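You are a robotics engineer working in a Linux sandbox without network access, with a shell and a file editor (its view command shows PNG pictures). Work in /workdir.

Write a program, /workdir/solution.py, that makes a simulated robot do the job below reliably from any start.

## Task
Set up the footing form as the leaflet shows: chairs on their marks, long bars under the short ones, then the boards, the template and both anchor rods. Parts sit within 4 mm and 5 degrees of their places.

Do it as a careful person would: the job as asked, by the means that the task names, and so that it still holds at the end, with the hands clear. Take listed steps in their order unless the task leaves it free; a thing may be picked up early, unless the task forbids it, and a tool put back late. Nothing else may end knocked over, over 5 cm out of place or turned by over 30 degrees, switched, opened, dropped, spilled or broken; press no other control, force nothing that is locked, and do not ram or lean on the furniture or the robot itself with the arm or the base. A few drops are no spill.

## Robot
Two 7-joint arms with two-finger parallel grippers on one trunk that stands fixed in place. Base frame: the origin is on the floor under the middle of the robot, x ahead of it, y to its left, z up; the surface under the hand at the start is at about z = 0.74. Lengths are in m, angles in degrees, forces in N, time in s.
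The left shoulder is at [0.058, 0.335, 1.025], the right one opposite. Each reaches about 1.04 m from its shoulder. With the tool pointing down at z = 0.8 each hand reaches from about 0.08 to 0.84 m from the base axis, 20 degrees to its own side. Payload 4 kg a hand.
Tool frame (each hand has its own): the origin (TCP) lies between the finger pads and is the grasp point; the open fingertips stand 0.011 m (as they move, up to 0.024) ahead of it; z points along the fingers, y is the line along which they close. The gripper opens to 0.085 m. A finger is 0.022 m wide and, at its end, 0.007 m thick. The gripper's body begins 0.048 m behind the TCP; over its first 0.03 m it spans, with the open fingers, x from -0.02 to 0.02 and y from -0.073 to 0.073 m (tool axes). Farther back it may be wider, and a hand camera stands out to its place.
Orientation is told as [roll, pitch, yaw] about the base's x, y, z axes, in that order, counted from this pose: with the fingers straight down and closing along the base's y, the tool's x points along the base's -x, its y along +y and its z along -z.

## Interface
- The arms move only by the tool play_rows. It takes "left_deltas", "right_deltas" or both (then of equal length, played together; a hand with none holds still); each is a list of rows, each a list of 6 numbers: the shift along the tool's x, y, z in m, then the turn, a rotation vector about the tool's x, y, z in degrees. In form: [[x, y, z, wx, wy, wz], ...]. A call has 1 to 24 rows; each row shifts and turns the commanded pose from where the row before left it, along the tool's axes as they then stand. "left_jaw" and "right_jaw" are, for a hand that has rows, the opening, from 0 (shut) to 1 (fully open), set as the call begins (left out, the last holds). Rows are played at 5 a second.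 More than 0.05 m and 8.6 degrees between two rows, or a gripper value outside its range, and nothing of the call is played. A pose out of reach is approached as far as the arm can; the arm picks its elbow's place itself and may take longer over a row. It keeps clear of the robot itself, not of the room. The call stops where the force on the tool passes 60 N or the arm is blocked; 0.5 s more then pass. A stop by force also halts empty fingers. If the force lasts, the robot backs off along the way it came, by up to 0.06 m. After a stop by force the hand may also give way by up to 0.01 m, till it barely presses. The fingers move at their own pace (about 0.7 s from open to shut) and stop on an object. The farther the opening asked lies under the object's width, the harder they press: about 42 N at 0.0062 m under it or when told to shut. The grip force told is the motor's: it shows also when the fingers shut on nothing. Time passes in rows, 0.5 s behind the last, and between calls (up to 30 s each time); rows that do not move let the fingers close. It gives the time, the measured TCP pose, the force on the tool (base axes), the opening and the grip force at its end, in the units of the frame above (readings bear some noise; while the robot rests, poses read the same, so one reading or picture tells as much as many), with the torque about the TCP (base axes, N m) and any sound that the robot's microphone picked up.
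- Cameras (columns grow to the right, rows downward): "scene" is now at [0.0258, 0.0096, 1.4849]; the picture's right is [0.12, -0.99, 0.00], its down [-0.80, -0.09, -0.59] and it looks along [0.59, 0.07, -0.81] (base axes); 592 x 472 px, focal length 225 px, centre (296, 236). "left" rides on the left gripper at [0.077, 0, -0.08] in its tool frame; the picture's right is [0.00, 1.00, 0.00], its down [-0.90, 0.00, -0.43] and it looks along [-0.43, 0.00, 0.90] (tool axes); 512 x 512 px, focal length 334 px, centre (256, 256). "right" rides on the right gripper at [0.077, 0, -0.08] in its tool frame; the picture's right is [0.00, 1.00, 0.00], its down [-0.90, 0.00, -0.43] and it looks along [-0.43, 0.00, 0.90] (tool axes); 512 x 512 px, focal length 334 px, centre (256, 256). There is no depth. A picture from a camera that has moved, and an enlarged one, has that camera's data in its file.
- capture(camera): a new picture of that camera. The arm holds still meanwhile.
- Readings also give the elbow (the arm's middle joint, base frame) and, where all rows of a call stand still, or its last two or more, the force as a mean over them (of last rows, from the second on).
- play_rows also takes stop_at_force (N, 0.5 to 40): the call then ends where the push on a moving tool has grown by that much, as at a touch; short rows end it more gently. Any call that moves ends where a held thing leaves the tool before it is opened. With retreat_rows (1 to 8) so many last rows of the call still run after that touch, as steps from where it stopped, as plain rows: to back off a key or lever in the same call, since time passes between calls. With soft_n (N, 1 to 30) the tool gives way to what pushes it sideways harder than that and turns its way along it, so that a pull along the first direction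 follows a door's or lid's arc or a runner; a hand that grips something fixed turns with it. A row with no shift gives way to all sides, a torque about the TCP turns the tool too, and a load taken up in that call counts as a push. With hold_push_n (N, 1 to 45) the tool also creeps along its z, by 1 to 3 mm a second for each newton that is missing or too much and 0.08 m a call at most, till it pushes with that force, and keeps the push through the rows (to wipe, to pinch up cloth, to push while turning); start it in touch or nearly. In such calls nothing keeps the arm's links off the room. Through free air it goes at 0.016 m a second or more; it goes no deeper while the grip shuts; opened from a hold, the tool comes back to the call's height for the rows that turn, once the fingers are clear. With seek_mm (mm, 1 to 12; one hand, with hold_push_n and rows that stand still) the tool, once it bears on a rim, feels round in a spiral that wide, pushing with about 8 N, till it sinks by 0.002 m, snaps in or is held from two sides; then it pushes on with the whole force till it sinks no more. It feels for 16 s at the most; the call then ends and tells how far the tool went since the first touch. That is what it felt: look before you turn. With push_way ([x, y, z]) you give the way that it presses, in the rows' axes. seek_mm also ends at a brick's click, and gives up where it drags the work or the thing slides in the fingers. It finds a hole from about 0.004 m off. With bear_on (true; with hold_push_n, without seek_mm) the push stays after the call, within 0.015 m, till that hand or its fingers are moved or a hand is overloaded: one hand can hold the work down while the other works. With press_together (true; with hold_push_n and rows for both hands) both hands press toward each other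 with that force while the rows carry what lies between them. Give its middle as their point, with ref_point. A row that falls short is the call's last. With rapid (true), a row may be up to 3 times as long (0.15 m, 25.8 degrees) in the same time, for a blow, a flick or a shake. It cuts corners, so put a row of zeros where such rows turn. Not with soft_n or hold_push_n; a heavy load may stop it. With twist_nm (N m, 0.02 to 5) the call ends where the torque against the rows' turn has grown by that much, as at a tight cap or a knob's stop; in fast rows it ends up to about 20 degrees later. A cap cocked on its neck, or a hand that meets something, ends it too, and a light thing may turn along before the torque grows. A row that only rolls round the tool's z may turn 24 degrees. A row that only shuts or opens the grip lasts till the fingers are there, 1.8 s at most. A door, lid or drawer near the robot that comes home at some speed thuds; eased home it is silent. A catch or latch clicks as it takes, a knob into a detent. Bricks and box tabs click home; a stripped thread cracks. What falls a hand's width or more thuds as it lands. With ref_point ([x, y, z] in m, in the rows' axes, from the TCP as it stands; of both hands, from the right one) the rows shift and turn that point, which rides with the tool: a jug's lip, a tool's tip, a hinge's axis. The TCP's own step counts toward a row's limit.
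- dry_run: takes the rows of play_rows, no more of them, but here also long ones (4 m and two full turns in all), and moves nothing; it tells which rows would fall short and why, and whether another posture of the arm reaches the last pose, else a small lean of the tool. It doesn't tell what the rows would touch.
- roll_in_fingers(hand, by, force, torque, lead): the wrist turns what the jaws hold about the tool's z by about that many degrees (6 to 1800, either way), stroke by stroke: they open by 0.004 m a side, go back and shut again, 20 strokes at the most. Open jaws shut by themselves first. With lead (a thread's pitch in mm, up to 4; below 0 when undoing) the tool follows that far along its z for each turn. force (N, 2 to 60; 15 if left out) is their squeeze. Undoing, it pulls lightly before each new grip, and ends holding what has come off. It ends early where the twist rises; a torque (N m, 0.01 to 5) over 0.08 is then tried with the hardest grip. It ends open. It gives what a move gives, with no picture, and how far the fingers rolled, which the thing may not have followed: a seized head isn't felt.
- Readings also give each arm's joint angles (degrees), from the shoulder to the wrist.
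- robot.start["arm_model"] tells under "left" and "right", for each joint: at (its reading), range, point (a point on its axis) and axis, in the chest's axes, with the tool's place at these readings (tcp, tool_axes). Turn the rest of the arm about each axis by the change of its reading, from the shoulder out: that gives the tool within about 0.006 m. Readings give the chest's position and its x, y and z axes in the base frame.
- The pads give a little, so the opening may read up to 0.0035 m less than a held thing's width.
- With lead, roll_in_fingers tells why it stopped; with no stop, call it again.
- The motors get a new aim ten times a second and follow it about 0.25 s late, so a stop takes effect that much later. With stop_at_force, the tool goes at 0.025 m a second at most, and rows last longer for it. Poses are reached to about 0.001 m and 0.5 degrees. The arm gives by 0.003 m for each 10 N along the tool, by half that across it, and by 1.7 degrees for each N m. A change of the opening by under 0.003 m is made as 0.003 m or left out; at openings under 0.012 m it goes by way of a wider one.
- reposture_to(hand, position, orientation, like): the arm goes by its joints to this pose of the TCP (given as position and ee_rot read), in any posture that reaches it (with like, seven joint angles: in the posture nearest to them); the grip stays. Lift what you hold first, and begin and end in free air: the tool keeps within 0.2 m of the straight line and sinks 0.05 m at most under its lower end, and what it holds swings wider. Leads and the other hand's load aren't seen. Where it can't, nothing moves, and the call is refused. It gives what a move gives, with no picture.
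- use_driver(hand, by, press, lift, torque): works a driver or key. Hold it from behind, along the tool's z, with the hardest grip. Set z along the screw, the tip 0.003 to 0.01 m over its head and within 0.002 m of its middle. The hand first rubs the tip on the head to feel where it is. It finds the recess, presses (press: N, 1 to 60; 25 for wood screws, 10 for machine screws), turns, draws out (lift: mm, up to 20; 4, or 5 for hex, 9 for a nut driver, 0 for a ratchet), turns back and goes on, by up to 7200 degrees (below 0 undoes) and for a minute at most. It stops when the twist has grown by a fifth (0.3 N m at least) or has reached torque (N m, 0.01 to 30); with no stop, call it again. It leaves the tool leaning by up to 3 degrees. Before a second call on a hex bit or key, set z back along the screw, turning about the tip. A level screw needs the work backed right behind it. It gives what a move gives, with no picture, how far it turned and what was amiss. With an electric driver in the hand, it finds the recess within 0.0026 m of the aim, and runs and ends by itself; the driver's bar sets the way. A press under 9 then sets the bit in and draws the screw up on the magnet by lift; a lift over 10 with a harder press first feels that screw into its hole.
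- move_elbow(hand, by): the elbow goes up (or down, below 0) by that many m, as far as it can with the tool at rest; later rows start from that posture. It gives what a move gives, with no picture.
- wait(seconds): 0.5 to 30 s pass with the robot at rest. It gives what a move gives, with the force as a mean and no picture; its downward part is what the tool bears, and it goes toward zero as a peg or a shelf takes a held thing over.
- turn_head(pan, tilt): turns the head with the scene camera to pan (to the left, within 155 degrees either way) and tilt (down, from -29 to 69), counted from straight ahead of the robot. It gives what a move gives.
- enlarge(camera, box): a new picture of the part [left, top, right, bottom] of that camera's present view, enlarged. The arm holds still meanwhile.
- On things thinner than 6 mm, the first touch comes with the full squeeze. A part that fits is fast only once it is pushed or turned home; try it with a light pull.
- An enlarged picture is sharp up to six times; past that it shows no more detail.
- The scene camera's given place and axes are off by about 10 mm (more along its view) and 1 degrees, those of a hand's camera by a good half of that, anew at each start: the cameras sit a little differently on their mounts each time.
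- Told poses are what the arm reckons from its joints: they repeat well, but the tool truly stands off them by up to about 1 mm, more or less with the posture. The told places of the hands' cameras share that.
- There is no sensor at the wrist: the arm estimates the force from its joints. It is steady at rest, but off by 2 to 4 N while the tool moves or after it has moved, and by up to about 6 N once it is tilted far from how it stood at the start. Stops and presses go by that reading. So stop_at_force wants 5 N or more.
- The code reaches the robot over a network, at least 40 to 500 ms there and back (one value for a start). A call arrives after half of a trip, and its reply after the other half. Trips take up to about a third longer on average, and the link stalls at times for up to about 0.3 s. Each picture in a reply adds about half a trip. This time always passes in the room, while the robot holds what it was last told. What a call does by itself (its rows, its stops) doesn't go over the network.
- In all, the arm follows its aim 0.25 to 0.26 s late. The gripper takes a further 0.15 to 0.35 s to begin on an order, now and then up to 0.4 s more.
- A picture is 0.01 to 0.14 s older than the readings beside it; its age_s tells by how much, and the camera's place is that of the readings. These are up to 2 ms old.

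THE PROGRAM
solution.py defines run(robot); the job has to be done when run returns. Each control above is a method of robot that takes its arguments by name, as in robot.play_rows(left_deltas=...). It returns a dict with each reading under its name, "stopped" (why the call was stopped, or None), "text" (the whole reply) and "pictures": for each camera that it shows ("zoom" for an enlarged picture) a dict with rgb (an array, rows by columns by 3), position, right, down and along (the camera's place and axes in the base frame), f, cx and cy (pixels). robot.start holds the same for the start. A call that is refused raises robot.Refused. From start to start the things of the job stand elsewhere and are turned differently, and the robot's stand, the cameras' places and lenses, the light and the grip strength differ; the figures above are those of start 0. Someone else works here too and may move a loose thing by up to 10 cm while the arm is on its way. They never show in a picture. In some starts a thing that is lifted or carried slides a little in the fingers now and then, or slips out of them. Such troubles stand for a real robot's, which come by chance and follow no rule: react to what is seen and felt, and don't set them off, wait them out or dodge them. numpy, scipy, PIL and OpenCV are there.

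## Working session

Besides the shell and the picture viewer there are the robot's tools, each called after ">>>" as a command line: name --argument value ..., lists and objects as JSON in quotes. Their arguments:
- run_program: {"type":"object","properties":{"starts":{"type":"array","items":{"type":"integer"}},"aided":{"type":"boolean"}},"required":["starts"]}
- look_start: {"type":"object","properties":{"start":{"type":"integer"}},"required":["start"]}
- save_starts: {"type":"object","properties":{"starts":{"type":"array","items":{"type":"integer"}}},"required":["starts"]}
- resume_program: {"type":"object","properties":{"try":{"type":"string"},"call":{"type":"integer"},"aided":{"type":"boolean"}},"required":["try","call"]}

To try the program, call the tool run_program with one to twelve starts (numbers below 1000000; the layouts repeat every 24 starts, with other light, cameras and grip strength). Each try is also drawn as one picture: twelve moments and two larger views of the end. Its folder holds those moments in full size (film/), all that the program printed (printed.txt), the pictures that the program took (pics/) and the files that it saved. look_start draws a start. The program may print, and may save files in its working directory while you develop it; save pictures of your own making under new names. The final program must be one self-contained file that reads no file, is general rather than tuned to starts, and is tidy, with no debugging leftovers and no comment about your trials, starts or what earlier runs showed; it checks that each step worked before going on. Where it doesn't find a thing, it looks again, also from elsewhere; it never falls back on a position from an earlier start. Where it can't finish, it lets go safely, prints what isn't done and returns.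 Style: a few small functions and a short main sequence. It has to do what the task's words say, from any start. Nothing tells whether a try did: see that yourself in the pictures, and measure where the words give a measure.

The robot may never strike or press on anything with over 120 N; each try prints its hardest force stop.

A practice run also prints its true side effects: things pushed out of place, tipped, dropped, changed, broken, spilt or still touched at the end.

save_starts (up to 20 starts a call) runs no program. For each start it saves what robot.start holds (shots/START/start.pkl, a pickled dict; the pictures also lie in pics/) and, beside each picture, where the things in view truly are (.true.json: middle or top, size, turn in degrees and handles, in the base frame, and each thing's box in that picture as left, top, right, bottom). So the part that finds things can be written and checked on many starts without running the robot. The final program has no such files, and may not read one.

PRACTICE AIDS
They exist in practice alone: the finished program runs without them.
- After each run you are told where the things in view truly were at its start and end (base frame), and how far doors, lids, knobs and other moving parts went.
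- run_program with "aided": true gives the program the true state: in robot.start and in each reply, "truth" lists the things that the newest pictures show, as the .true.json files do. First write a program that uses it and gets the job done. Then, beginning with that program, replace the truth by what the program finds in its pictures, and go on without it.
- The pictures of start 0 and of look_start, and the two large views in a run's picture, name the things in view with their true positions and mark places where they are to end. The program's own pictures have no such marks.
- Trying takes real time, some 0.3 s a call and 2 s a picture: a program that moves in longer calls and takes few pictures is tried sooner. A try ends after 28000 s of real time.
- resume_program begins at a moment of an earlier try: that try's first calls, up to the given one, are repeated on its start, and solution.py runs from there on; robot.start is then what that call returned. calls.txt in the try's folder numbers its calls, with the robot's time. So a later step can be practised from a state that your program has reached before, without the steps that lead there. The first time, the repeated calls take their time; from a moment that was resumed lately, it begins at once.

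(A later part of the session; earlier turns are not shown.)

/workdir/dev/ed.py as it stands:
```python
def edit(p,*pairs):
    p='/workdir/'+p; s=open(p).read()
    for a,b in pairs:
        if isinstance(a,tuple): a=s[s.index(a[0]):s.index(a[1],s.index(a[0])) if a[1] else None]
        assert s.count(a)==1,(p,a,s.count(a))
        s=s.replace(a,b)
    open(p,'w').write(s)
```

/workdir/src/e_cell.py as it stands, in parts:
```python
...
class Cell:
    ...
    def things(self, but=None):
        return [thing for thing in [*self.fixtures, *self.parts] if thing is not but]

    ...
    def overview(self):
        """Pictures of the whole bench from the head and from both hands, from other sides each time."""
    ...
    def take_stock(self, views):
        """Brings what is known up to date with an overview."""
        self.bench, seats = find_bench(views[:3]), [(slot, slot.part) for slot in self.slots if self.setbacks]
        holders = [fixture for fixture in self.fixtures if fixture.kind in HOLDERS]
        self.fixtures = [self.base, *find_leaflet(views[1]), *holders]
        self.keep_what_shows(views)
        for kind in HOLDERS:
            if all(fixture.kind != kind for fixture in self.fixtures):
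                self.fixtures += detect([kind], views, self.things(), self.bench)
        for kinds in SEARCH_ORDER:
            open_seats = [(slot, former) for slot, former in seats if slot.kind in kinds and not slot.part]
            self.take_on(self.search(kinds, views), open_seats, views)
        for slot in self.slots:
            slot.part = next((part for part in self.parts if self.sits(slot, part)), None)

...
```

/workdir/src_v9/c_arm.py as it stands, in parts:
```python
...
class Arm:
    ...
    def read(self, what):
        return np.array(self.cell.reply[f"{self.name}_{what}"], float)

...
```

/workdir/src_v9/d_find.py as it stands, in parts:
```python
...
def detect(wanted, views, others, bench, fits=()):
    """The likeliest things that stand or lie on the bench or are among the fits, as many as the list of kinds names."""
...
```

```bash
cd /workdir && python3 - <<'E'
exec(open('dev/ed.py').read())
edit('src/e_cell.py',
('''        """Brings what is known up to date with an overview."""''','''        """Brings what is known up to date with an overview. A holder that shows nowhere is taken to be covered."""'''),
('''                self.fixtures += detect([kind], views, self.things(), self.bench)
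''','''                covered = [holder for holder in holders if holder.kind == kind]
                self.fixtures += detect([kind], views, self.things(), self.bench) or covered
'''))
E
cat dev/t7.py; dev/par.sh dev/t7.py runs/026_start144/data4.pkl runs/026_start144/data3.pkl | cut -c1-220 | head -50
```

```text
exec(open('dev/load.py').read())
def move_part(c,part,goals,put):
    P=plans(c,c.arms,part,goals,c.things(but=part),5); stage=put.__qualname__.startswith('set_aside')
    if stage or P[0].cost>9 or VERB: print('   STAGE' if stage else '  ',part.kind,'placed'*(part in c.placed()),'fallen'*bool(part.fallen),part.at.round(2),show_plan(P[0]))
    c.forget(part); c.parts.append(part)
    if stage: part.pose=lying_flat(part.moved(P[0].place.part)).pose
    else: part.pose=nearest_likeness(part.moved(P[0].place.part),put.__closure__[1].cell_contents.goal())
    return None,part
def inspect(c,arm,part,goal): part.pose=goal
Cell.close_views=lambda c,t:[]
VERB=False
if __name__=='__main__':
  for n in sys.argv[1:]:
    t1=time.time()
    if n.isdigit(): c=stock(int(n))
    else:
        c,vs,T=load(n); old=list(c.parts); c.take_stock(vs)
        for t in c.parts:
            if not any(t is o for o in old): print('   new',err(t,T),'up',t.pose[2,:3].round(2))
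    print('layout',n,f'{time.time()-t1:.0f}s',[k for k in PARTS if c.missing(k)]); t1=time.time()
    try: build(c)
    except Setback as e: print('  SETBACK',e)
    print(f'  plan {time.time()-t1:.0f}s')
   new short board [ 0.1  1.5 -1.6] dy-0.2 s0.97/1081 up [ 0.   -0.91 -0.41]
   new long board [ 0.5  1.5 -1.4] dy4.8 s0.96/1295 up [ 0.08  1.   -0.02]
layout runs/026_start144/data4.pkl 40s []
   STAGE long board  fallen [ 0.7  -0.2   0.78] r 11.0 g[-157.   32.] [c2.0 lean46 tw74 L0.382 o32] [c6.3 lean45 tw51 L0.573 o32]
   STAGE rod   [ 0.79 -0.43  0.76] r 4.8 g[-15.  19.] [c1.4 lean20 tw84 L0.677 o31] [c1.3 lean18 tw0 L0.625 o31]
   STAGE short board  fallen [ 0.62 -0.03  0.78] r 11.3 g[-131.   74.] [c2.8 lean59 tw93 L0.428 o32] [c8.2 lean55 tw97 L0.598 o32]
  plan 24s
   new long board [-0.1  1.7 -0.6] dy-15.7 s0.94/1258 up [ 0.27 -0.96 -0.04]
layout runs/026_start144/data3.pkl 271s ['short board']
   STAGE long board  fallen [0.77 0.12 0.8 ] r 11.0 g[-157.   32.] [c1.7 lean49 tw6 L0.571 o32] [c6.6 lean45 tw80 L0.453 o32]
  SETBACK no short board is to be seen
  plan 11s
```

```bash
cd /workdir && cat src/d_find.py
```

```text
# ---------------------------------------------------------------- finding things

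WORKSPACE = (0.34, 1.06, -0.9, 0.9)
GRID = 0.002


def area_around(point, half):
    return point[0] - half, point[0] + half, point[1] - half, point[1] + half


def level_grid(area, z, step):
    x, y = np.meshgrid(np.arange(area[0], area[1], step), np.arange(area[2], area[3], step))
    return np.stack([x, y, np.full_like(x, z)], -1)


def bench_colours(view):
    """Log colours of the picture where the bench top would be."""
    points = level_grid((0.45, 0.95, -0.65, 0.7), TABLE, 0.008).reshape(-1, 3)
    points = points[view.sees(points)]
    return np.log(lookup(view.rgb, view.project(points)[None])[0] + 4) if len(points) else np.full((1, 3), 5.0)


def bench_tint(views):
    """The colour cast of a camera, from the greyest part of what it sees."""
    colours = np.vstack([bench_colours(view) for view in views])
    tints = colours - colours.mean(1, keepdims=True)
    tint = np.zeros(3)
    for _ in range(3):
        away = norm(tints - tint, axis=1)
        tint = np.median(tints[away <= np.percentile(away, 40)], 0)
    return tint


def cue(view, name):
    """How well each pixel fits a material, from 0 to 1."""
    if not view.cues:
        colours = np.log(cv2.GaussianBlur(np.float32(view.rgb), (0, 0), 0.8) + 4) - view.tint
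        bench = bench_colours(view) - view.tint
        greyness = bench.std(1)
        light = colours.mean(2) - np.median(bench[greyness <= max(np.percentile(greyness, 15), 0.03)])
        red, yellow = colours[..., 0] - colours[..., 1], colours[..., 1] - colours[..., 2]
        blue = -red - yellow
        blue_around = (cv2.medianBlur(np.uint8(128 + 250 * blue * (abs(blue) < 0.08)), 51) - 127.5) / 250
        cues = {
            "orange": ramp(red, 0.28, 0.42) * ramp(yellow, 0.12, 0.22) * ramp(colours[..., 0], 3.9, 4.3),
            "yellow": ramp(yellow - abs(red), 0.2, 0.35),
            "rust": ramp(red, 0.07, 0.15) * ramp(-red, -0.55, -0.42) * ramp(red - yellow, -0.02, 0.05),
            "pale": ramp(light, 0.08, 0.24) * ramp(-yellow, -0.5, -0.35),
            "steel": ramp(blue - blue_around, 0.015, 0.06),
        }
        cues["orange"] = np.maximum(cues["orange"], view.glare)
        cues["dark rust"] = cues["rust"] * ramp(-light, 0.1, 0.35)
        cues["wood"] = np.maximum(cues["pale"], ramp(yellow, 0.16, 0.24) * ramp(light, -0.4, -0.1))
        cues["timber"] = ramp(yellow - red, -0.08, -0.03) * ramp(np.maximum(light, -0.24) + 3 * yellow, 0.15, 0.3)
        rust_light = cv2.blur(cues["rust"] * light, (61, 61)) / (cv2.blur(cues["rust"], (61, 61)) + 0.01)
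        cues["darker rust"] = cv2.morphologyEx(cues["rust"] * ramp(rust_light - light, 0.03, 0.2), cv2.MORPH_CLOSE,
                                               cv2.getStructuringElement(cv2.MORPH_ELLIPSE, (9, 9)))
        cues["paper"] = cues["pale"] * ramp(blue, -0.03, 0.02)
        cues["bench"] = ramp(-np.hypot(red, yellow), -0.1, -0.06) * ramp(light, -0.9, -0.6)
        view.cues = {key: np.uint8(255 * value + 0.5) for key, value in cues.items()}
    return view.cues[name] / np.float32(255)


def plan_view(views, material, points, others=()):
    """How well the views agree that the points of a level grid are of that material."""
    image, seen = np.zeros((2, *points.shape[:2]), np.float32)
    for view in views:
        pixels = view.project(points)
        free = lookup(view.free(others, points[0, 0, 2] + 0.002), pixels)
        image += free * lookup(cue(view, material), pixels)
        seen += free
    return image / np.maximum(seen, 1)


def find_bench(views):
    """The area of the bench top, as far back as the arms reach."""
    points = level_grid(WORKSPACE, TABLE, 0.004)
    grey = cv2.morphologyEx(np.uint8(plan_view(views, "bench", points) > 0.5), cv2.MORPH_OPEN, np.ones((5, 5)))
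    rows = np.nonzero(grey.mean(1) > 0.4)[0]
    if len(rows) < 50:
        raise Setback("the bench top does not show")
    columns = np.nonzero(grey[rows].mean(0) > 0.4)[0]
    return points[0, columns[0], 0], WORKSPACE[1], points[rows[0], 0, 1], points[rows[-1], 0, 1]


class Pattern:
    """How a thing at rest looks from above: patches of one material at one height over its support.

    The patches are (x, y) ranges about the thing's place; rest is its pose in that place.
    None of the material shows in a rim around the patches, nor in the hollow between them.
    """

    def __init__(self, material, height, patches, least, step=3, rim=0.009, hollow=(0, 0), rest=np.eye(4)):
        self.material, self.height, self.patches = material, height, patches
        self.least, self.step, self.rim, self.hollow, self.rest = least, step, rim, hollow, rest

    def kernel(self, yaw, side):
        """The patches less their rim: all of it, or on one side alone."""
        half = int((max(np.hypot(max(map(abs, x)), max(map(abs, y))) for x, y in self.patches) + self.rim) / GRID) + 2
        mask = np.zeros((2 * half + 1,) * 2, np.uint8)
        for x, y in self.patches:
            corners = apply(flat(0, 0, 0, yaw), [(x[i], y[j], 0) for i, j in ((0, 0), (0, 1), (1, 1), (1, 0))])
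            cv2.fillConvexPoly(mask, np.int32((corners[:, :2] / GRID + half) * 16), 1, shift=4)
        away = cv2.distanceTransform(1 - mask, cv2.DIST_L2, 3) * GRID
        local = apply(flat(0, 0, 0, -yaw), level_grid((-half, half + 1) * 2, 0, 1) * GRID)
        rim = (away > 0.003) & (away < self.rim) & (side * local[..., 1] >= 0)
        rim = rim * np.where(abs(local[..., 0]) > max(max(x) for x, _ in self.patches), 4, 1)
        hollow = (abs(local[..., :2]) < self.hollow).all(2)
        return np.float32(mask / mask.sum() - rim / max(rim.sum(), 1) - hollow / max(hollow.sum(), 1))

    def places(self, views, others, area, support, most=12):
        """The best matches in a plan view made of all the views, as level poses on the support."""
        points = level_grid(area, support + self.height, GRID)
        image = plan_view(views, self.material, points, others)
        rows, columns = np.nonzero(image > 0.4)
        if len(rows) < 20:
            return []
        crop = np.s_[max(rows.min() - 20, 0):rows.max() + 20, max(columns.min() - 20, 0):columns.max() + 20]
        image, points = image[crop], points[crop]
        best, yaws = np.zeros_like(image), np.zeros_like(image)
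        for yaw in np.arange(0, 180, self.step) * DEG:
            score = np.min([cv2.filter2D(image, -1, self.kernel(yaw, side), borderType=cv2.BORDER_CONSTANT)
                            for side in (both(1) if self.material == "steel" else [0])], 0)
            yaws[score > best] = yaw
            best = np.maximum(best, score)
        found = []
        while len(found) < most and best.max() > self.least:
            at = np.unravel_index(best.argmax(), best.shape)
            found.append(flat(*points[at][:2], support, yaws[at]))
            local = abs(apply(inv(found[-1]), points))
            best[(local[..., 0] < max(1.8 * self.patches[0][0][1], 0.025)) & (local[..., 1] < 0.02)] = 0
        return found


ROD_LYING = frame((0.022, 0, WASHER), (0, -np.arcsin((WASHER - 0.006) / (ROD_BELOW - 0.002)), 0))
CHAIR_LYING = frame((-0.025, 0, 0.02), (0, 96.5 * DEG, 0))
BOARD_LYING = frame((0, HIGH / 2, THICK / 2), (np.pi / 2, 0, 0))
BAR_LYING = frame((0, 0, BAR / 2))
CLEATS = [((sign * 0.147, sign * 0.166), both(0.07)) for sign in (1, -1)] + \
         [(both(0.08), (sign * 0.1215, sign * 0.1405)) for sign in (1, -1)]
BEAMS = [(both(0.085), (sign * 0.048, sign * 0.067)) for sign in (1, -1)] + \
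        [((sign * 0.069, sign * 0.083), both(0.048)) for sign in (1, -1)]


def strip(length, width):
    return [(both(length / 2), both(width / 2))]


PATTERNS = {
    "casting board": Pattern("wood", PLATE + 0.012, CLEATS, 0.2, 2, 0.012, (0.135, 0.11)),
    "rod block": Pattern("pale", 0.04, strip(0.13, 0.058), 0.5, 5),
    "bar rest": Pattern("pale", 0.018, BEAMS, 0.25),
    "short board": Pattern("pale", HIGH, strip(0.28, 0.017), 0.35, 2),
    "long board": Pattern("pale", HIGH, strip(0.33, 0.017), 0.35, 2),
    "template": Pattern("yellow", THICK, strip(0.316, 0.036), 0.3),
    "long bar": Pattern("dark rust", 0.008, strip(0.21, 0.01), 0.35, rest=BAR_LYING),
    "short bar": Pattern("dark rust", 0.008, strip(0.16, 0.01), 0.35, rest=BAR_LYING),
    "rod": Pattern("steel", 0.013, strip(0.113, 0.01), 0.15, 5, rest=ROD_LYING),
    "chair": Pattern("orange", 0.022, strip(0.03, 0.03), 0.33, 180, 0.035),
}
FALLEN = {"short board": BOARD_LYING, "long board": BOARD_LYING, "chair": CHAIR_LYING}
TUMBLED_CUES = {"pale": ("timber", "timber"), "dark rust": ("dark rust", "darker rust")}
MISTAKEN = {"pale": "yellow", "steel": "pale"}
CREDIBLE = {  # the least share of its edges that a find has to meet, and of its body that has to be of its material
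    "orange": (0.6, 0.7), "yellow": (0.6, 0.6), "dark rust": (0.6, 0.6), "steel": (0.72, 0.15), "pale": (0.63, 0),
}
RESTING = (0.008, 0.008, 1e-4, 1e-4, 1e-4, 0.08)
SEATED = (0.0015, 0.0015, 1e-4, 1e-3, 1e-3, 0.02)
UNSEATED = (0.005, 0.005, 0.004, 0.04, 0.04, 0.06)
LEANING = {
    "long bar": (0.008, 0.008, 0.003, 1e-4, 0.02, 0.06), "short bar": (0.008, 0.008, 0.003, 1e-4, 0.03, 0.06),
    "rod": (0.008, 0.006, 0.002, 1e-4, 0.06, 0.08), "chair": (0.005, 0.005, 0.001, 0.01, 0.01, 0.15),
    "template": (0.008, 0.008, 0.003, 0.03, 0.02, 0.06),
}


def rests(thing):
    """The pose in which the thing is to stand and, if it has fallen over, the one in which it lies."""
    standing = PATTERNS[thing.kind].rest
    return [standing, FALLEN[thing.kind]] if thing.fallen and thing.kind in FALLEN else [standing]


def heading_of(thing):
    return yaw_of(thing.pose @ inv(rests(thing)[-1]))


def lying_flat(thing, others=()):
    """The thing if it lay flat where it is: on the bench, on the casting board, or a bar in the bar rest."""
    support = TABLE
    for other in others:
        x, y, _ = abs(apply(inv(other.pose), thing.middle))
        support += GROOVE * (other.kind == "bar rest" and thing.kind in BARS and x < 0.07 and y < 0.05)
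        support += PLATE * (other.kind == "casting board" and other.spans(thing.middle))
    level = thing.moved(flat(0, 0, support, heading_of(thing)) @ rests(thing)[-1])
    return level.moved(frame((thing.middle - level.middle) * (1, 1, 0)) @ level.pose)


def best_views(thing, views, others):
    core = apply(thing.pose, thing.shape.core)
    worths = {view: view.sees(core, others).mean() * view.focal / norm(view.eye - thing.at) for view in views}
    return sorted((view for view in views if worths[view] > 0), key=worths.get)[-4:]


def settle(thing, views, others, base=None):
    """A thing at rest, fitted to the few views that show it best; one in the form is measured against the base."""
    best = best_views(thing, views, others)
    if not best:
        return thing.moved(thing.pose)
    if base:
        return refine(thing, best, others, SEATED, [base], frame(thing.middle), (0.004, 0.0015))
    if thing.fallen and len(best) > 1:
        return loosely_fitted(thing, best, others)
    sigma, pivot = LEANING.get(thing.kind), flat(*thing.middle, heading_of(thing))
    if sigma is None or len(best) == 1:
        return refine(thing, best, others, RESTING, pivot=pivot)
    free = refine(thing, best, others, sigma, pivot=pivot)
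    level = lying_flat(free, others)
    rise = free.middle[2] - level.middle[2]
    if rise > 0.004:
        return free
    level = refine(level, best, others, RESTING, pivot=frame(level.middle))
    return free if rise > -0.001 and free.share > level.share + 0.08 else level


def cover(kind, poses, views, others, body=None):
    """For each pose, how much of the thing's body falls on its material in the views."""
    body = SHAPES[kind].core if body is None else body
    points = np.stack([apply(pose, body) for pose in poses])
    total, count = np.zeros(len(poses)), 1e-9
    for view in views:
        clear = view.sees(points[len(poses) // 2], others)
        if clear.any():
            total += lookup(cue(view, PATTERNS[kind].material), view.project(points[:, clear])).sum(1)
            count += clear.sum()
    return total / count


def guesses(kind, place, views, others):
    """The poses that a thing may have at a place; for a chair, the one near it that covers the most orange."""
    if kind != "chair":
        return [place @ flat(0, 0, 0, turn) @ PATTERNS[kind].rest for turn in (0, np.pi)[:1 + (kind == "rod")]]
    for reach, yaws in ((0.016, np.arange(0, 90, 10) * DEG), (0.004, np.linspace(-9, 9, 5) * DEG)):
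        steps = np.linspace(-reach, reach, 7)
        tries = [place @ flat(x, y, 0, yaw) for x, y, yaw in product(steps, steps, yaws)]
        place = tries[cover(kind, tries, views, others).argmax()]
    return [place]


def clashes(thing, others, share=0.15):
    """Whether the thing takes up the same room as one of the others; it may rest on the casting board."""
    return any(np.mean(one.distance(apply(two.pose, two.shape.core), 0.002) < least) > share
               for other in others for one, two in ((thing, other), (other, thing))
               for least in [-0.002 if other.kind == "casting board" else 0.001])


def credible(thing, views, others):
    """Whether a fit is good enough for a new find.

    On the casting board, dark grain looks much like a bar, and so do the shadows that run through the chairs' feet.
    """
    material = PATTERNS[thing.kind].material
    share, covered = CREDIBLE[material]
    if thing.kind in BARS and any(other.kind == "casting board" and other.spans(thing.middle) for other in others):
        share = max(share, 0.4 + 1.85 / max(thing.count, 1) ** 0.3)
        if any(thing.distance([other.at])[0] < 0.01 for other in others if other.kind == "chair" and not other.fallen):
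            return False
    return thing.share > share and thing.count > 90 and cover(thing.kind, [thing.pose], views, others)[0] >= covered


def merit(thing, views, others):
    """Ranks rival fits. A bar that goes on beyond one of its ends is another bar."""
    beyond = np.outer(thing.shape.bounds[1, 0] + np.array([0.008, 0.016, 0.024]), (1, 0, 0))
    overhang = max(cover(thing.kind, [thing.pose], views, others, sign * beyond)[0] for sign in (-1, 1))
    return (thing.share - 0.4 - 0.25 * overhang * (thing.kind in BARS)) * thing.count ** 0.3


def best_near(thing, views, others):
    """A long thing also fits fairly well when shifted along itself or onto a shadow, so its place is searched for."""
    best, step = settle(thing, views, others), thing.shape.size[0] / 20
    jumps = [flat(count * step, 0, 0) for count in (-1, 1, -2, 2, -3, 3, -4, 4)]
    for jump in jumps + [flat(0, y, 0, y / step / 10) for y in both(0.005)]:
        if 0.4 < best.share < 0.8 and thing.kind in ("short board", "long board", "template", "rod"):
            fit = settle(thing.moved(best.pose @ jump), views, others)
            best = fit if fit.share > best.share + 0.03 else best
    return best


def evidence(view, kind, others, bench, base):
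    """How each pixel speaks for (1) or against (-1) an unknown thing of that kind; 0 where it cannot tell."""
    material, level = PATTERNS[kind].material, TABLE + PLATE + 0.002
    on_bench, on_plate = (2 * cue(view, name) - 1 for name in TUMBLED_CUES.get(material, [material] * 2))
    values = np.where(view.free([base], TABLE), on_bench, on_plate)
    alike = [other for other in others
             if other.kind not in PARTS or PATTERNS[other.kind].material in (material, MISTAKEN.get(material))]
    values = np.where(view.free(others, level), values, np.maximum(values, 0) * view.free(alike, level))
    pixels = np.indices(values.shape)[::-1] - view.centre[:, None, None]
    rays = np.dstack([*pixels, np.full(values.shape, view.focal)]) @ view.pose[:3, :3].T
    ground = view.eye[:2] + rays[..., :2] * (TABLE - view.eye[2]) / np.minimum(rays[..., 2:], -1)
    return np.float32(values * ((ground > bench[::2]) & (ground < np.add(bench[1::2], (0.1, 0)))).all(2))


def probes(kind, chance):
    """Random points about the thing's middle, each with a weight: 1 in its body, less than 0 around a board's rim."""
    shape = SHAPES[kind]
    boxes = np.array(shape.boxes)
    volumes = np.ptp(boxes, axis=1).prod(1)
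    points = chance.uniform(*chance.choice(boxes, 1000, p=volumes / volumes.sum()).transpose(1, 0, 2))
    weights = np.ones(len(points))
    if kind.endswith("board"):
        around = chance.uniform(*(shape.bounds + [[-0.02], [0.02]]), (3000, 3)) * (1, 0, 1)
        points[::3], weights[::3] = around[abs(Thing(kind, np.eye(4)).distance(around) - 0.011) < 0.006][:334], -0.7
    return points - shape.middle, weights


def climb(kind, seeds, images, base, chance):
    """The thing in the pose whose outline takes in the most evidence, out of many tried through the seed points."""
    (body, weights), size, count = probes(kind, chance), SHAPES[kind].size, 2000
    turns = Rotation.from_euler("xyz", chance.uniform(-1, 1, (count, 3)) * (np.pi, 0.3, np.pi))
    places = chance.choice(seeds, count) - turns.apply(chance.choice(body[weights > 0], count))
    for step, kept in zip(np.geomspace(0.012, 0.001, 24), np.geomspace(200, 4, 24).astype(int)):
        axes, used = turns.inv().as_matrix(), np.clip(10000 // kept, 60, len(body))
        points = body[:used] @ axes + places[:, None]
        lowest = (points[..., 2] - TABLE - PLATE * base.spans(points))[:, weights[:used] > 0].min(1)
        scores = 200 * np.minimum(lowest + 0.001, 0) - 20 * np.clip(lowest, 0, 0.02)
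        for view, image in images:
            facing = abs(axes @ unit(view.eye - places)[..., None])[..., 0]
            outline = 1 if kind == "chair" else facing @ (size.min() / size)
            scores += outline * (lookup(image, view.project(points)) @ weights[:used]) / (weights[:used] > 0).sum()
        scores = scores.reshape(count, -1)
        best = (np.arange(count) * scores.shape[1] + scores.argmax(1))[np.argsort(-scores.max(1))[:kept]].repeat(8)
        steps = chance.normal(0, step, (2, len(best), 3)) * (np.arange(len(best)) % 8 > 0)[:, None]
        steps *= chance.integers(0, 2, steps.shape)
        places, count = places[best] + turns[best].apply(steps[0]), kept
        turns = turns[best] * Rotation.from_rotvec(2 * steps[1] / np.sqrt(size @ size - size ** 2))
    return Thing(kind, frame(places[0], turns[0].as_rotvec()) @ frame(-SHAPES[kind].middle))


def upright(thing):
    """A round thing, or a template, has the same look in poses of which this is the plainest."""
    rolls = np.arange(0, 360, 1 if thing.kind in ROUND else 180 if thing.kind == "template" else 360)
    middle = frame(thing.shape.middle)
    thing.pose = max((thing.pose @ middle @ frame(turn=(roll * DEG, 0, 0)) @ inv(middle) for roll in rolls),
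                     key=lambda pose: pose[2, 2])
    return thing


def lookalikes(thing):
    """Poses that fit much the same pixels: end over end, or for a bar, over its shadow with one end propped up."""
    if thing.kind in BARS:
        return [thing] + [thing.moved(pose) for pose in propped(thing, (0.02, 0.04), (-1, 1))]
    centre = frame(thing.shape.core.mean(0))
    return [thing, thing.moved(thing.pose @ centre @ frame(turn=(0, np.pi, 0)) @ inv(centre))]


def propped(thing, heights, ends):
    """The poses with one end (-1 or 1) or both (0) raised by each of the heights."""
    span = 0.8 * thing.shape.size[0]
    return [raised(thing.pose, height * (1 - abs(end) / 2)) @ frame(turn=(0, end * height / span, 0))
            for height, end in product(heights, ends)]


def fitted_from(guess, views, others, chance):
    """The best fit begun from a rough guess and its lookalikes; a middling one is jolted and tried again."""
    def worth(fit):
        return fit.share + credible(fit, views, others) - 2 * clashes(fit, others)

    best = max((loosely_fitted(upright(same), views, others) for same in lookalikes(upright(guess))), key=worth)
    for turn, jolt in enumerate(chance.normal(0, 1.5, (12, 6)), 1):
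        if 0.36 < best.share < 0.85:
            starts = [(best, jolt)] if turn % 4 else [(upright(same), 0) for same in lookalikes(best)[1:]]
            best = max([best, *(loosely_fitted(start, views, others, shake) for start, shake in starts)], key=worth)
    return best


def tumbled(kind, count, views, others, bench, base):
    """Fits of things that may lie any way up, where their material is unaccounted for; the best come first."""
    images = [(view, evidence(view, kind, others, bench, base)) for view in views]
    grid = np.vstack([level_grid(bench, TABLE + z, 0.004) for z in (0.006, 0.018, 0.03, 0.045, 0.06, 0.08, 0.1, 0.12)])
    values = np.array([lookup(image, view.project(grid)) for view, image in images])
    scores = values.sum(0) / ((values != 0).sum(0) + 1.5)
    seeds, fits, chance = grid[scores > max(0.45 * scores.max(), 0.05)], [], np.random.default_rng(0)
    seeds = seeds[np.min([other.distance(seeds, 0.003) for other in others], 0) > 0.002]
    for _ in range(7 + count):
        if len(seeds) < 8 or sum(fit.share > 0.82 and fit.count > 150 for fit in fits) >= count:
            break
        showing = [(view, image) for view, image in images if view.shows(view.project(seeds)).any()]
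        guess = climb(kind, seeds, showing, base, chance)
        fit = fitted_from(guess, views, others, chance)
        fits += [fit] * (not clashes(fit, others))
        retried = chance.random(len(seeds)) < 0.15 * (0.36 < fit.share < 0.7)
        seeds = seeds[retried | (guess.distance(seeds, 0.03) > 0.02)]
    return sorted(fits, key=lambda fit: -merit(fit, views, others))


def loosely_fitted(thing, views, others, jolt=0):
    """The thing fitted to the views that show it best, free in all six ways; the jolt gives it another start."""
    best, sizes = best_views(thing, views, others), thing.shape.size
    turns = 0.01 / np.sqrt(sizes @ sizes - sizes ** 2) * (0.001 if thing.kind in ROUND else 1, 1, 1)
    sigma, middle = np.r_[0.008, 0.005, 0.005, turns], frame(thing.shape.middle)
    pivot = thing.pose @ middle @ nudge(jolt * sigma)
    start = thing.moved(pivot @ inv(middle))
    return refine(start, best, others, sigma, (), pivot, (0.008, 0.004, 0.002)) if best else thing


def detect(wanted, views, others, bench, fits=()):
    """The likeliest things that stand or lie on the bench or are among the fits, as many as the list of kinds names."""
    found, area = list(fits), np.add(bench, (-0.02, 0, -0.02, 0.02))
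    for kind in sorted(set(wanted)):
        for support in (TABLE, TABLE + GROOVE)[:1 + (kind in BARS)]:
            for place in PATTERNS[kind].places(views, others, area, support):
                near = [view for view in views if view.shows(view.project(place[:3, 3]), -60)]
                things = [Thing(kind, pose) for pose in guesses(kind, place, near, others)]
                found += [best_near(thing, near, others) for thing in things if not clashes(thing, others, 0.35)]
    kept = []
    for thing in sorted(found, key=lambda fit: -merit(fit, views, others)):
        known = [*kept, *others]
        if sum(other.kind == thing.kind for other in kept) < wanted.count(thing.kind) and not clashes(thing, known):
            thing = best_near(thing, views, known)
            kept += [thing] * int(credible(thing, views, known))
    return kept


def detect_in_form(kind, pose, views, others, base):
    """The part that sits in that pose or is caught over it at one end or both, in a list that is empty without it."""
    caught = propped(Thing(kind, pose), [h for h in (0.015, NOTCH_DEPTH) if h < SHAPES[kind].size[0] / 5], (-1, 0, 1))
    views = best_views(Thing(kind, pose), views, others)
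    fits = [refine(guess, views, others, UNSEATED, [base], frame(guess.middle), (0.008, 0.004, 0.0015))
            for guess in (Thing(kind, start) for start in [pose, *caught]) if views]
    return sorted((fit for fit in fits if credible(fit, views, others)), key=lambda fit: -fit.share)[:1]


def find_leaflet(view):
    """From the lower edge of the largest sheet of paper at the back of the bench."""
    points = level_grid((0.8, 1.2, -0.5, 0.6), TABLE, 0.004)
    pixels = view.project(points)
    paper = np.uint8(lookup(cue(view, "paper"), pixels) * view.shows(pixels) > 0.5)
    count, labels, stats, _ = cv2.connectedComponentsWithStats(cv2.morphologyEx(paper, cv2.MORPH_OPEN, np.ones((3, 3))))
    if count < 2 or stats[1:, 4].max() < 800:
        return []
    sheet = labels == 1 + stats[1:, 4].argmax()
    rows = np.nonzero(sheet.any(1))[0]
    edge = points[rows, sheet[rows].argmax(1), :2]
    slope = np.median((edge[20:, 0] - edge[:-20, 0]) / (edge[20:, 1] - edge[:-20, 1]))
    offset = np.median(edge[:, 0] - slope * edge[:, 1])
    span = edge[abs(edge[:, 0] - slope * edge[:, 1] - offset) < 0.008, 1]
    middle = (span.min() + span.max()) / 2
    return [Thing("leaflet", flat(offset + slope * middle, middle, TABLE, -np.arctan(slope)))]


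# ---------------------------------------------------------------- calibration

def sight_casting_board(view, area):
    """The casting board as one view shows it, free in all six ways, in a list that is empty without it."""
    for place in PATTERNS["casting board"].places([view], [], area, TABLE, most=4):
        board = Thing("casting board", raised(place, PLATE))
        board = refine(board, [view], [], (0.01, 0.01, 0.02, 0.03, 0.03, 0.03), widths=(0.018, 0.01, 0.005, 0.002))
        if board.share > 0.6 and board.count > 200:
            return [board]
    return []


def sight_fingertips(pictures):
    """Where the camera sits on the hand, judged by the open fingertips alone, and that sighting.

    They are all that is dark in every picture. The first fit is kept from bright edges by a cap on the brightness.
    """
    tips, brightest = Thing("fingertips", np.eye(4)), np.max([picture["rgb"] for picture in pictures], 0)
    for cap, widths in ((100, (0.013, 0.006, 0.003)), (255, (0.002, 0.001))):
        view = View({**pictures[0], "rgb": np.minimum(brightest, cap)}, CAMERA)
        tips = refine(tips, [view], [], [0.008] * 3 + [1e-4] * 3, widths=widths)
    view.pose = inv(tips.pose) @ CAMERA
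    return view, tips.moved(np.eye(4))


def solve_mount(sightings, fingertips):
    """How a hand camera sits on its hand, and where that arm has the casting board.

    Each sighting is a view, taken to be from the fingertips' mount, and the thing as it showed there.
    """
    first = sightings[0][1]
    level = flat(*first.at[:2], TABLE + PLATE, yaw_of(first.pose))
    sigma = np.array([0.01] * 3 + [0.02] * 3 + [0.03, 0.03, 0.001, 0.003, 0.003, 0.03])

    def misses(values):
        parts = [values / sigma]
        for view, thing in [*sightings, fingertips]:
            points = thing.shape.edges[::len(thing.shape.edges) // 12, :3]
            modelled = np.eye(4)
            if thing.kind == "casting board":
                modelled = level @ nudge(values[6:]) @ flat(0, 0, 0, np.pi * (thing.pose[:3, 0] @ level[:3, 0] < 0))
            pixels = view.pixels(apply(inv(view.pose @ nudge(values)) @ modelled, points))
            parts.append((pixels - view.project(apply(thing.pose, points))).ravel() / 1.5)
        return np.concatenate(parts)

    values = least_squares(misses, np.zeros(12), x_scale=sigma, loss="soft_l1").x
    return fingertips[0].pose @ nudge(values), level @ nudge(values[6:])
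```

```bash
cd /workdir && sed -n '1,/^class Shape/p' src/a_geo.py; dev/build.sh; wc -l solution.py; awk 'length>120' solution.py | wc -l; grep -nE "open\(|pickle|truth|start[0-9]|TODO|print\(" solution.py; time dev/par.sh dev/t7.py $(seq 0 23) | grep -E "SETBACK|Error|error|Traceback" ; cp -r src src_v10
```

```text
"""Sets up the footing form: chairs, long bars, short bars, boards, template, anchor rods.

Parts are found by colour and shape, then measured by fitting their edge models to the
pictures. All poses are 4x4 matrices in the base frame; lengths in m, angles in radians.
"""
from collections import Counter, namedtuple
from contextlib import contextmanager, suppress
from functools import cached_property, lru_cache
from itertools import product

import cv2
import numpy as np
from numpy.linalg import inv, norm
from scipy.linalg import block_diag
from scipy.ndimage import gaussian_filter1d
from scipy.optimize import least_squares
from scipy.spatial.transform import Rotation

DEG = np.pi / 180
TABLE = 0.74


# ---------------------------------------------------------------- geometry

def frame(shift=(0, 0, 0), turn=(0, 0, 0)):
    pose = np.eye(4)
    pose[:3, :3] = cv2.Rodrigues(np.array(turn, float))[0]
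    pose[:3, 3] = shift
    return pose


def flat(x, y, z, yaw=0.0):
    return frame((x, y, z), (0, 0, yaw))


def nudge(six):
    return frame(six[:3], six[3:6])


def raised(pose, height):
    return frame((0, 0, height)) @ pose


def apply(pose, points):
    return np.asarray(points) @ pose[:3, :3].T + pose[:3, 3]


def turn_of(pose):
    return Rotation.from_matrix(pose[:3, :3]).as_rotvec()


def yaw_of(pose):
    return np.arctan2(pose[1, 0] - pose[0, 1], pose[0, 0] + pose[1, 1])


def wrap(angle):
    return (angle + np.pi) % (2 * np.pi) - np.pi


def unit(vectors):
    return vectors / np.maximum(norm(vectors, axis=-1, keepdims=True), 1e-12)


def direction(angle):
    return np.array([np.cos(angle), np.sin(angle)])


def ramp(values, low, high):
    return np.clip((values - low) / (high - low), 0, 1)


def gap(a, b):
    """Distance and angle between two poses."""
    return norm(a[:3, 3] - b[:3, 3]), norm(turn_of(inv(a) @ b))


def part_way(a, b, share):
    step = inv(a) @ b
    return a @ frame(share * step[:3, 3], share * turn_of(step))


def tool_pose(point, heading, lean=(0, 0)):
    """Fingers down, camera toward the heading, then the fingers swung toward the lean."""
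    return frame(point, (lean[1], -lean[0], 0)) @ flat(0, 0, 0, heading) @ np.diag([1., -1, -1, 1])


def heading_and_lean(tools):
    x, z = tools[..., :3, 0], tools[..., :3, 2]
    ahead = x[..., :2] + z[..., :2] * x[..., 2:] / (1.000001 - z[..., 2:])
    return np.arctan2(ahead[..., 1], ahead[..., 0]), unit(z[..., :2]) * np.arccos(np.clip(-z[..., 2:], -1, 1))


# ---------------------------------------------------------------- shapes

class Shape:
2320 solution.py
0
2301:            print(f"The {arm.name} hand is not parked:", setback)
2307:    print("Not in place: " + ", ".join(undone) if undone else "The form is set up.")
2317:            print("Looking again:", setback)
real	3m29.076s
user	6m31.831s
sys	0m2.956s
```

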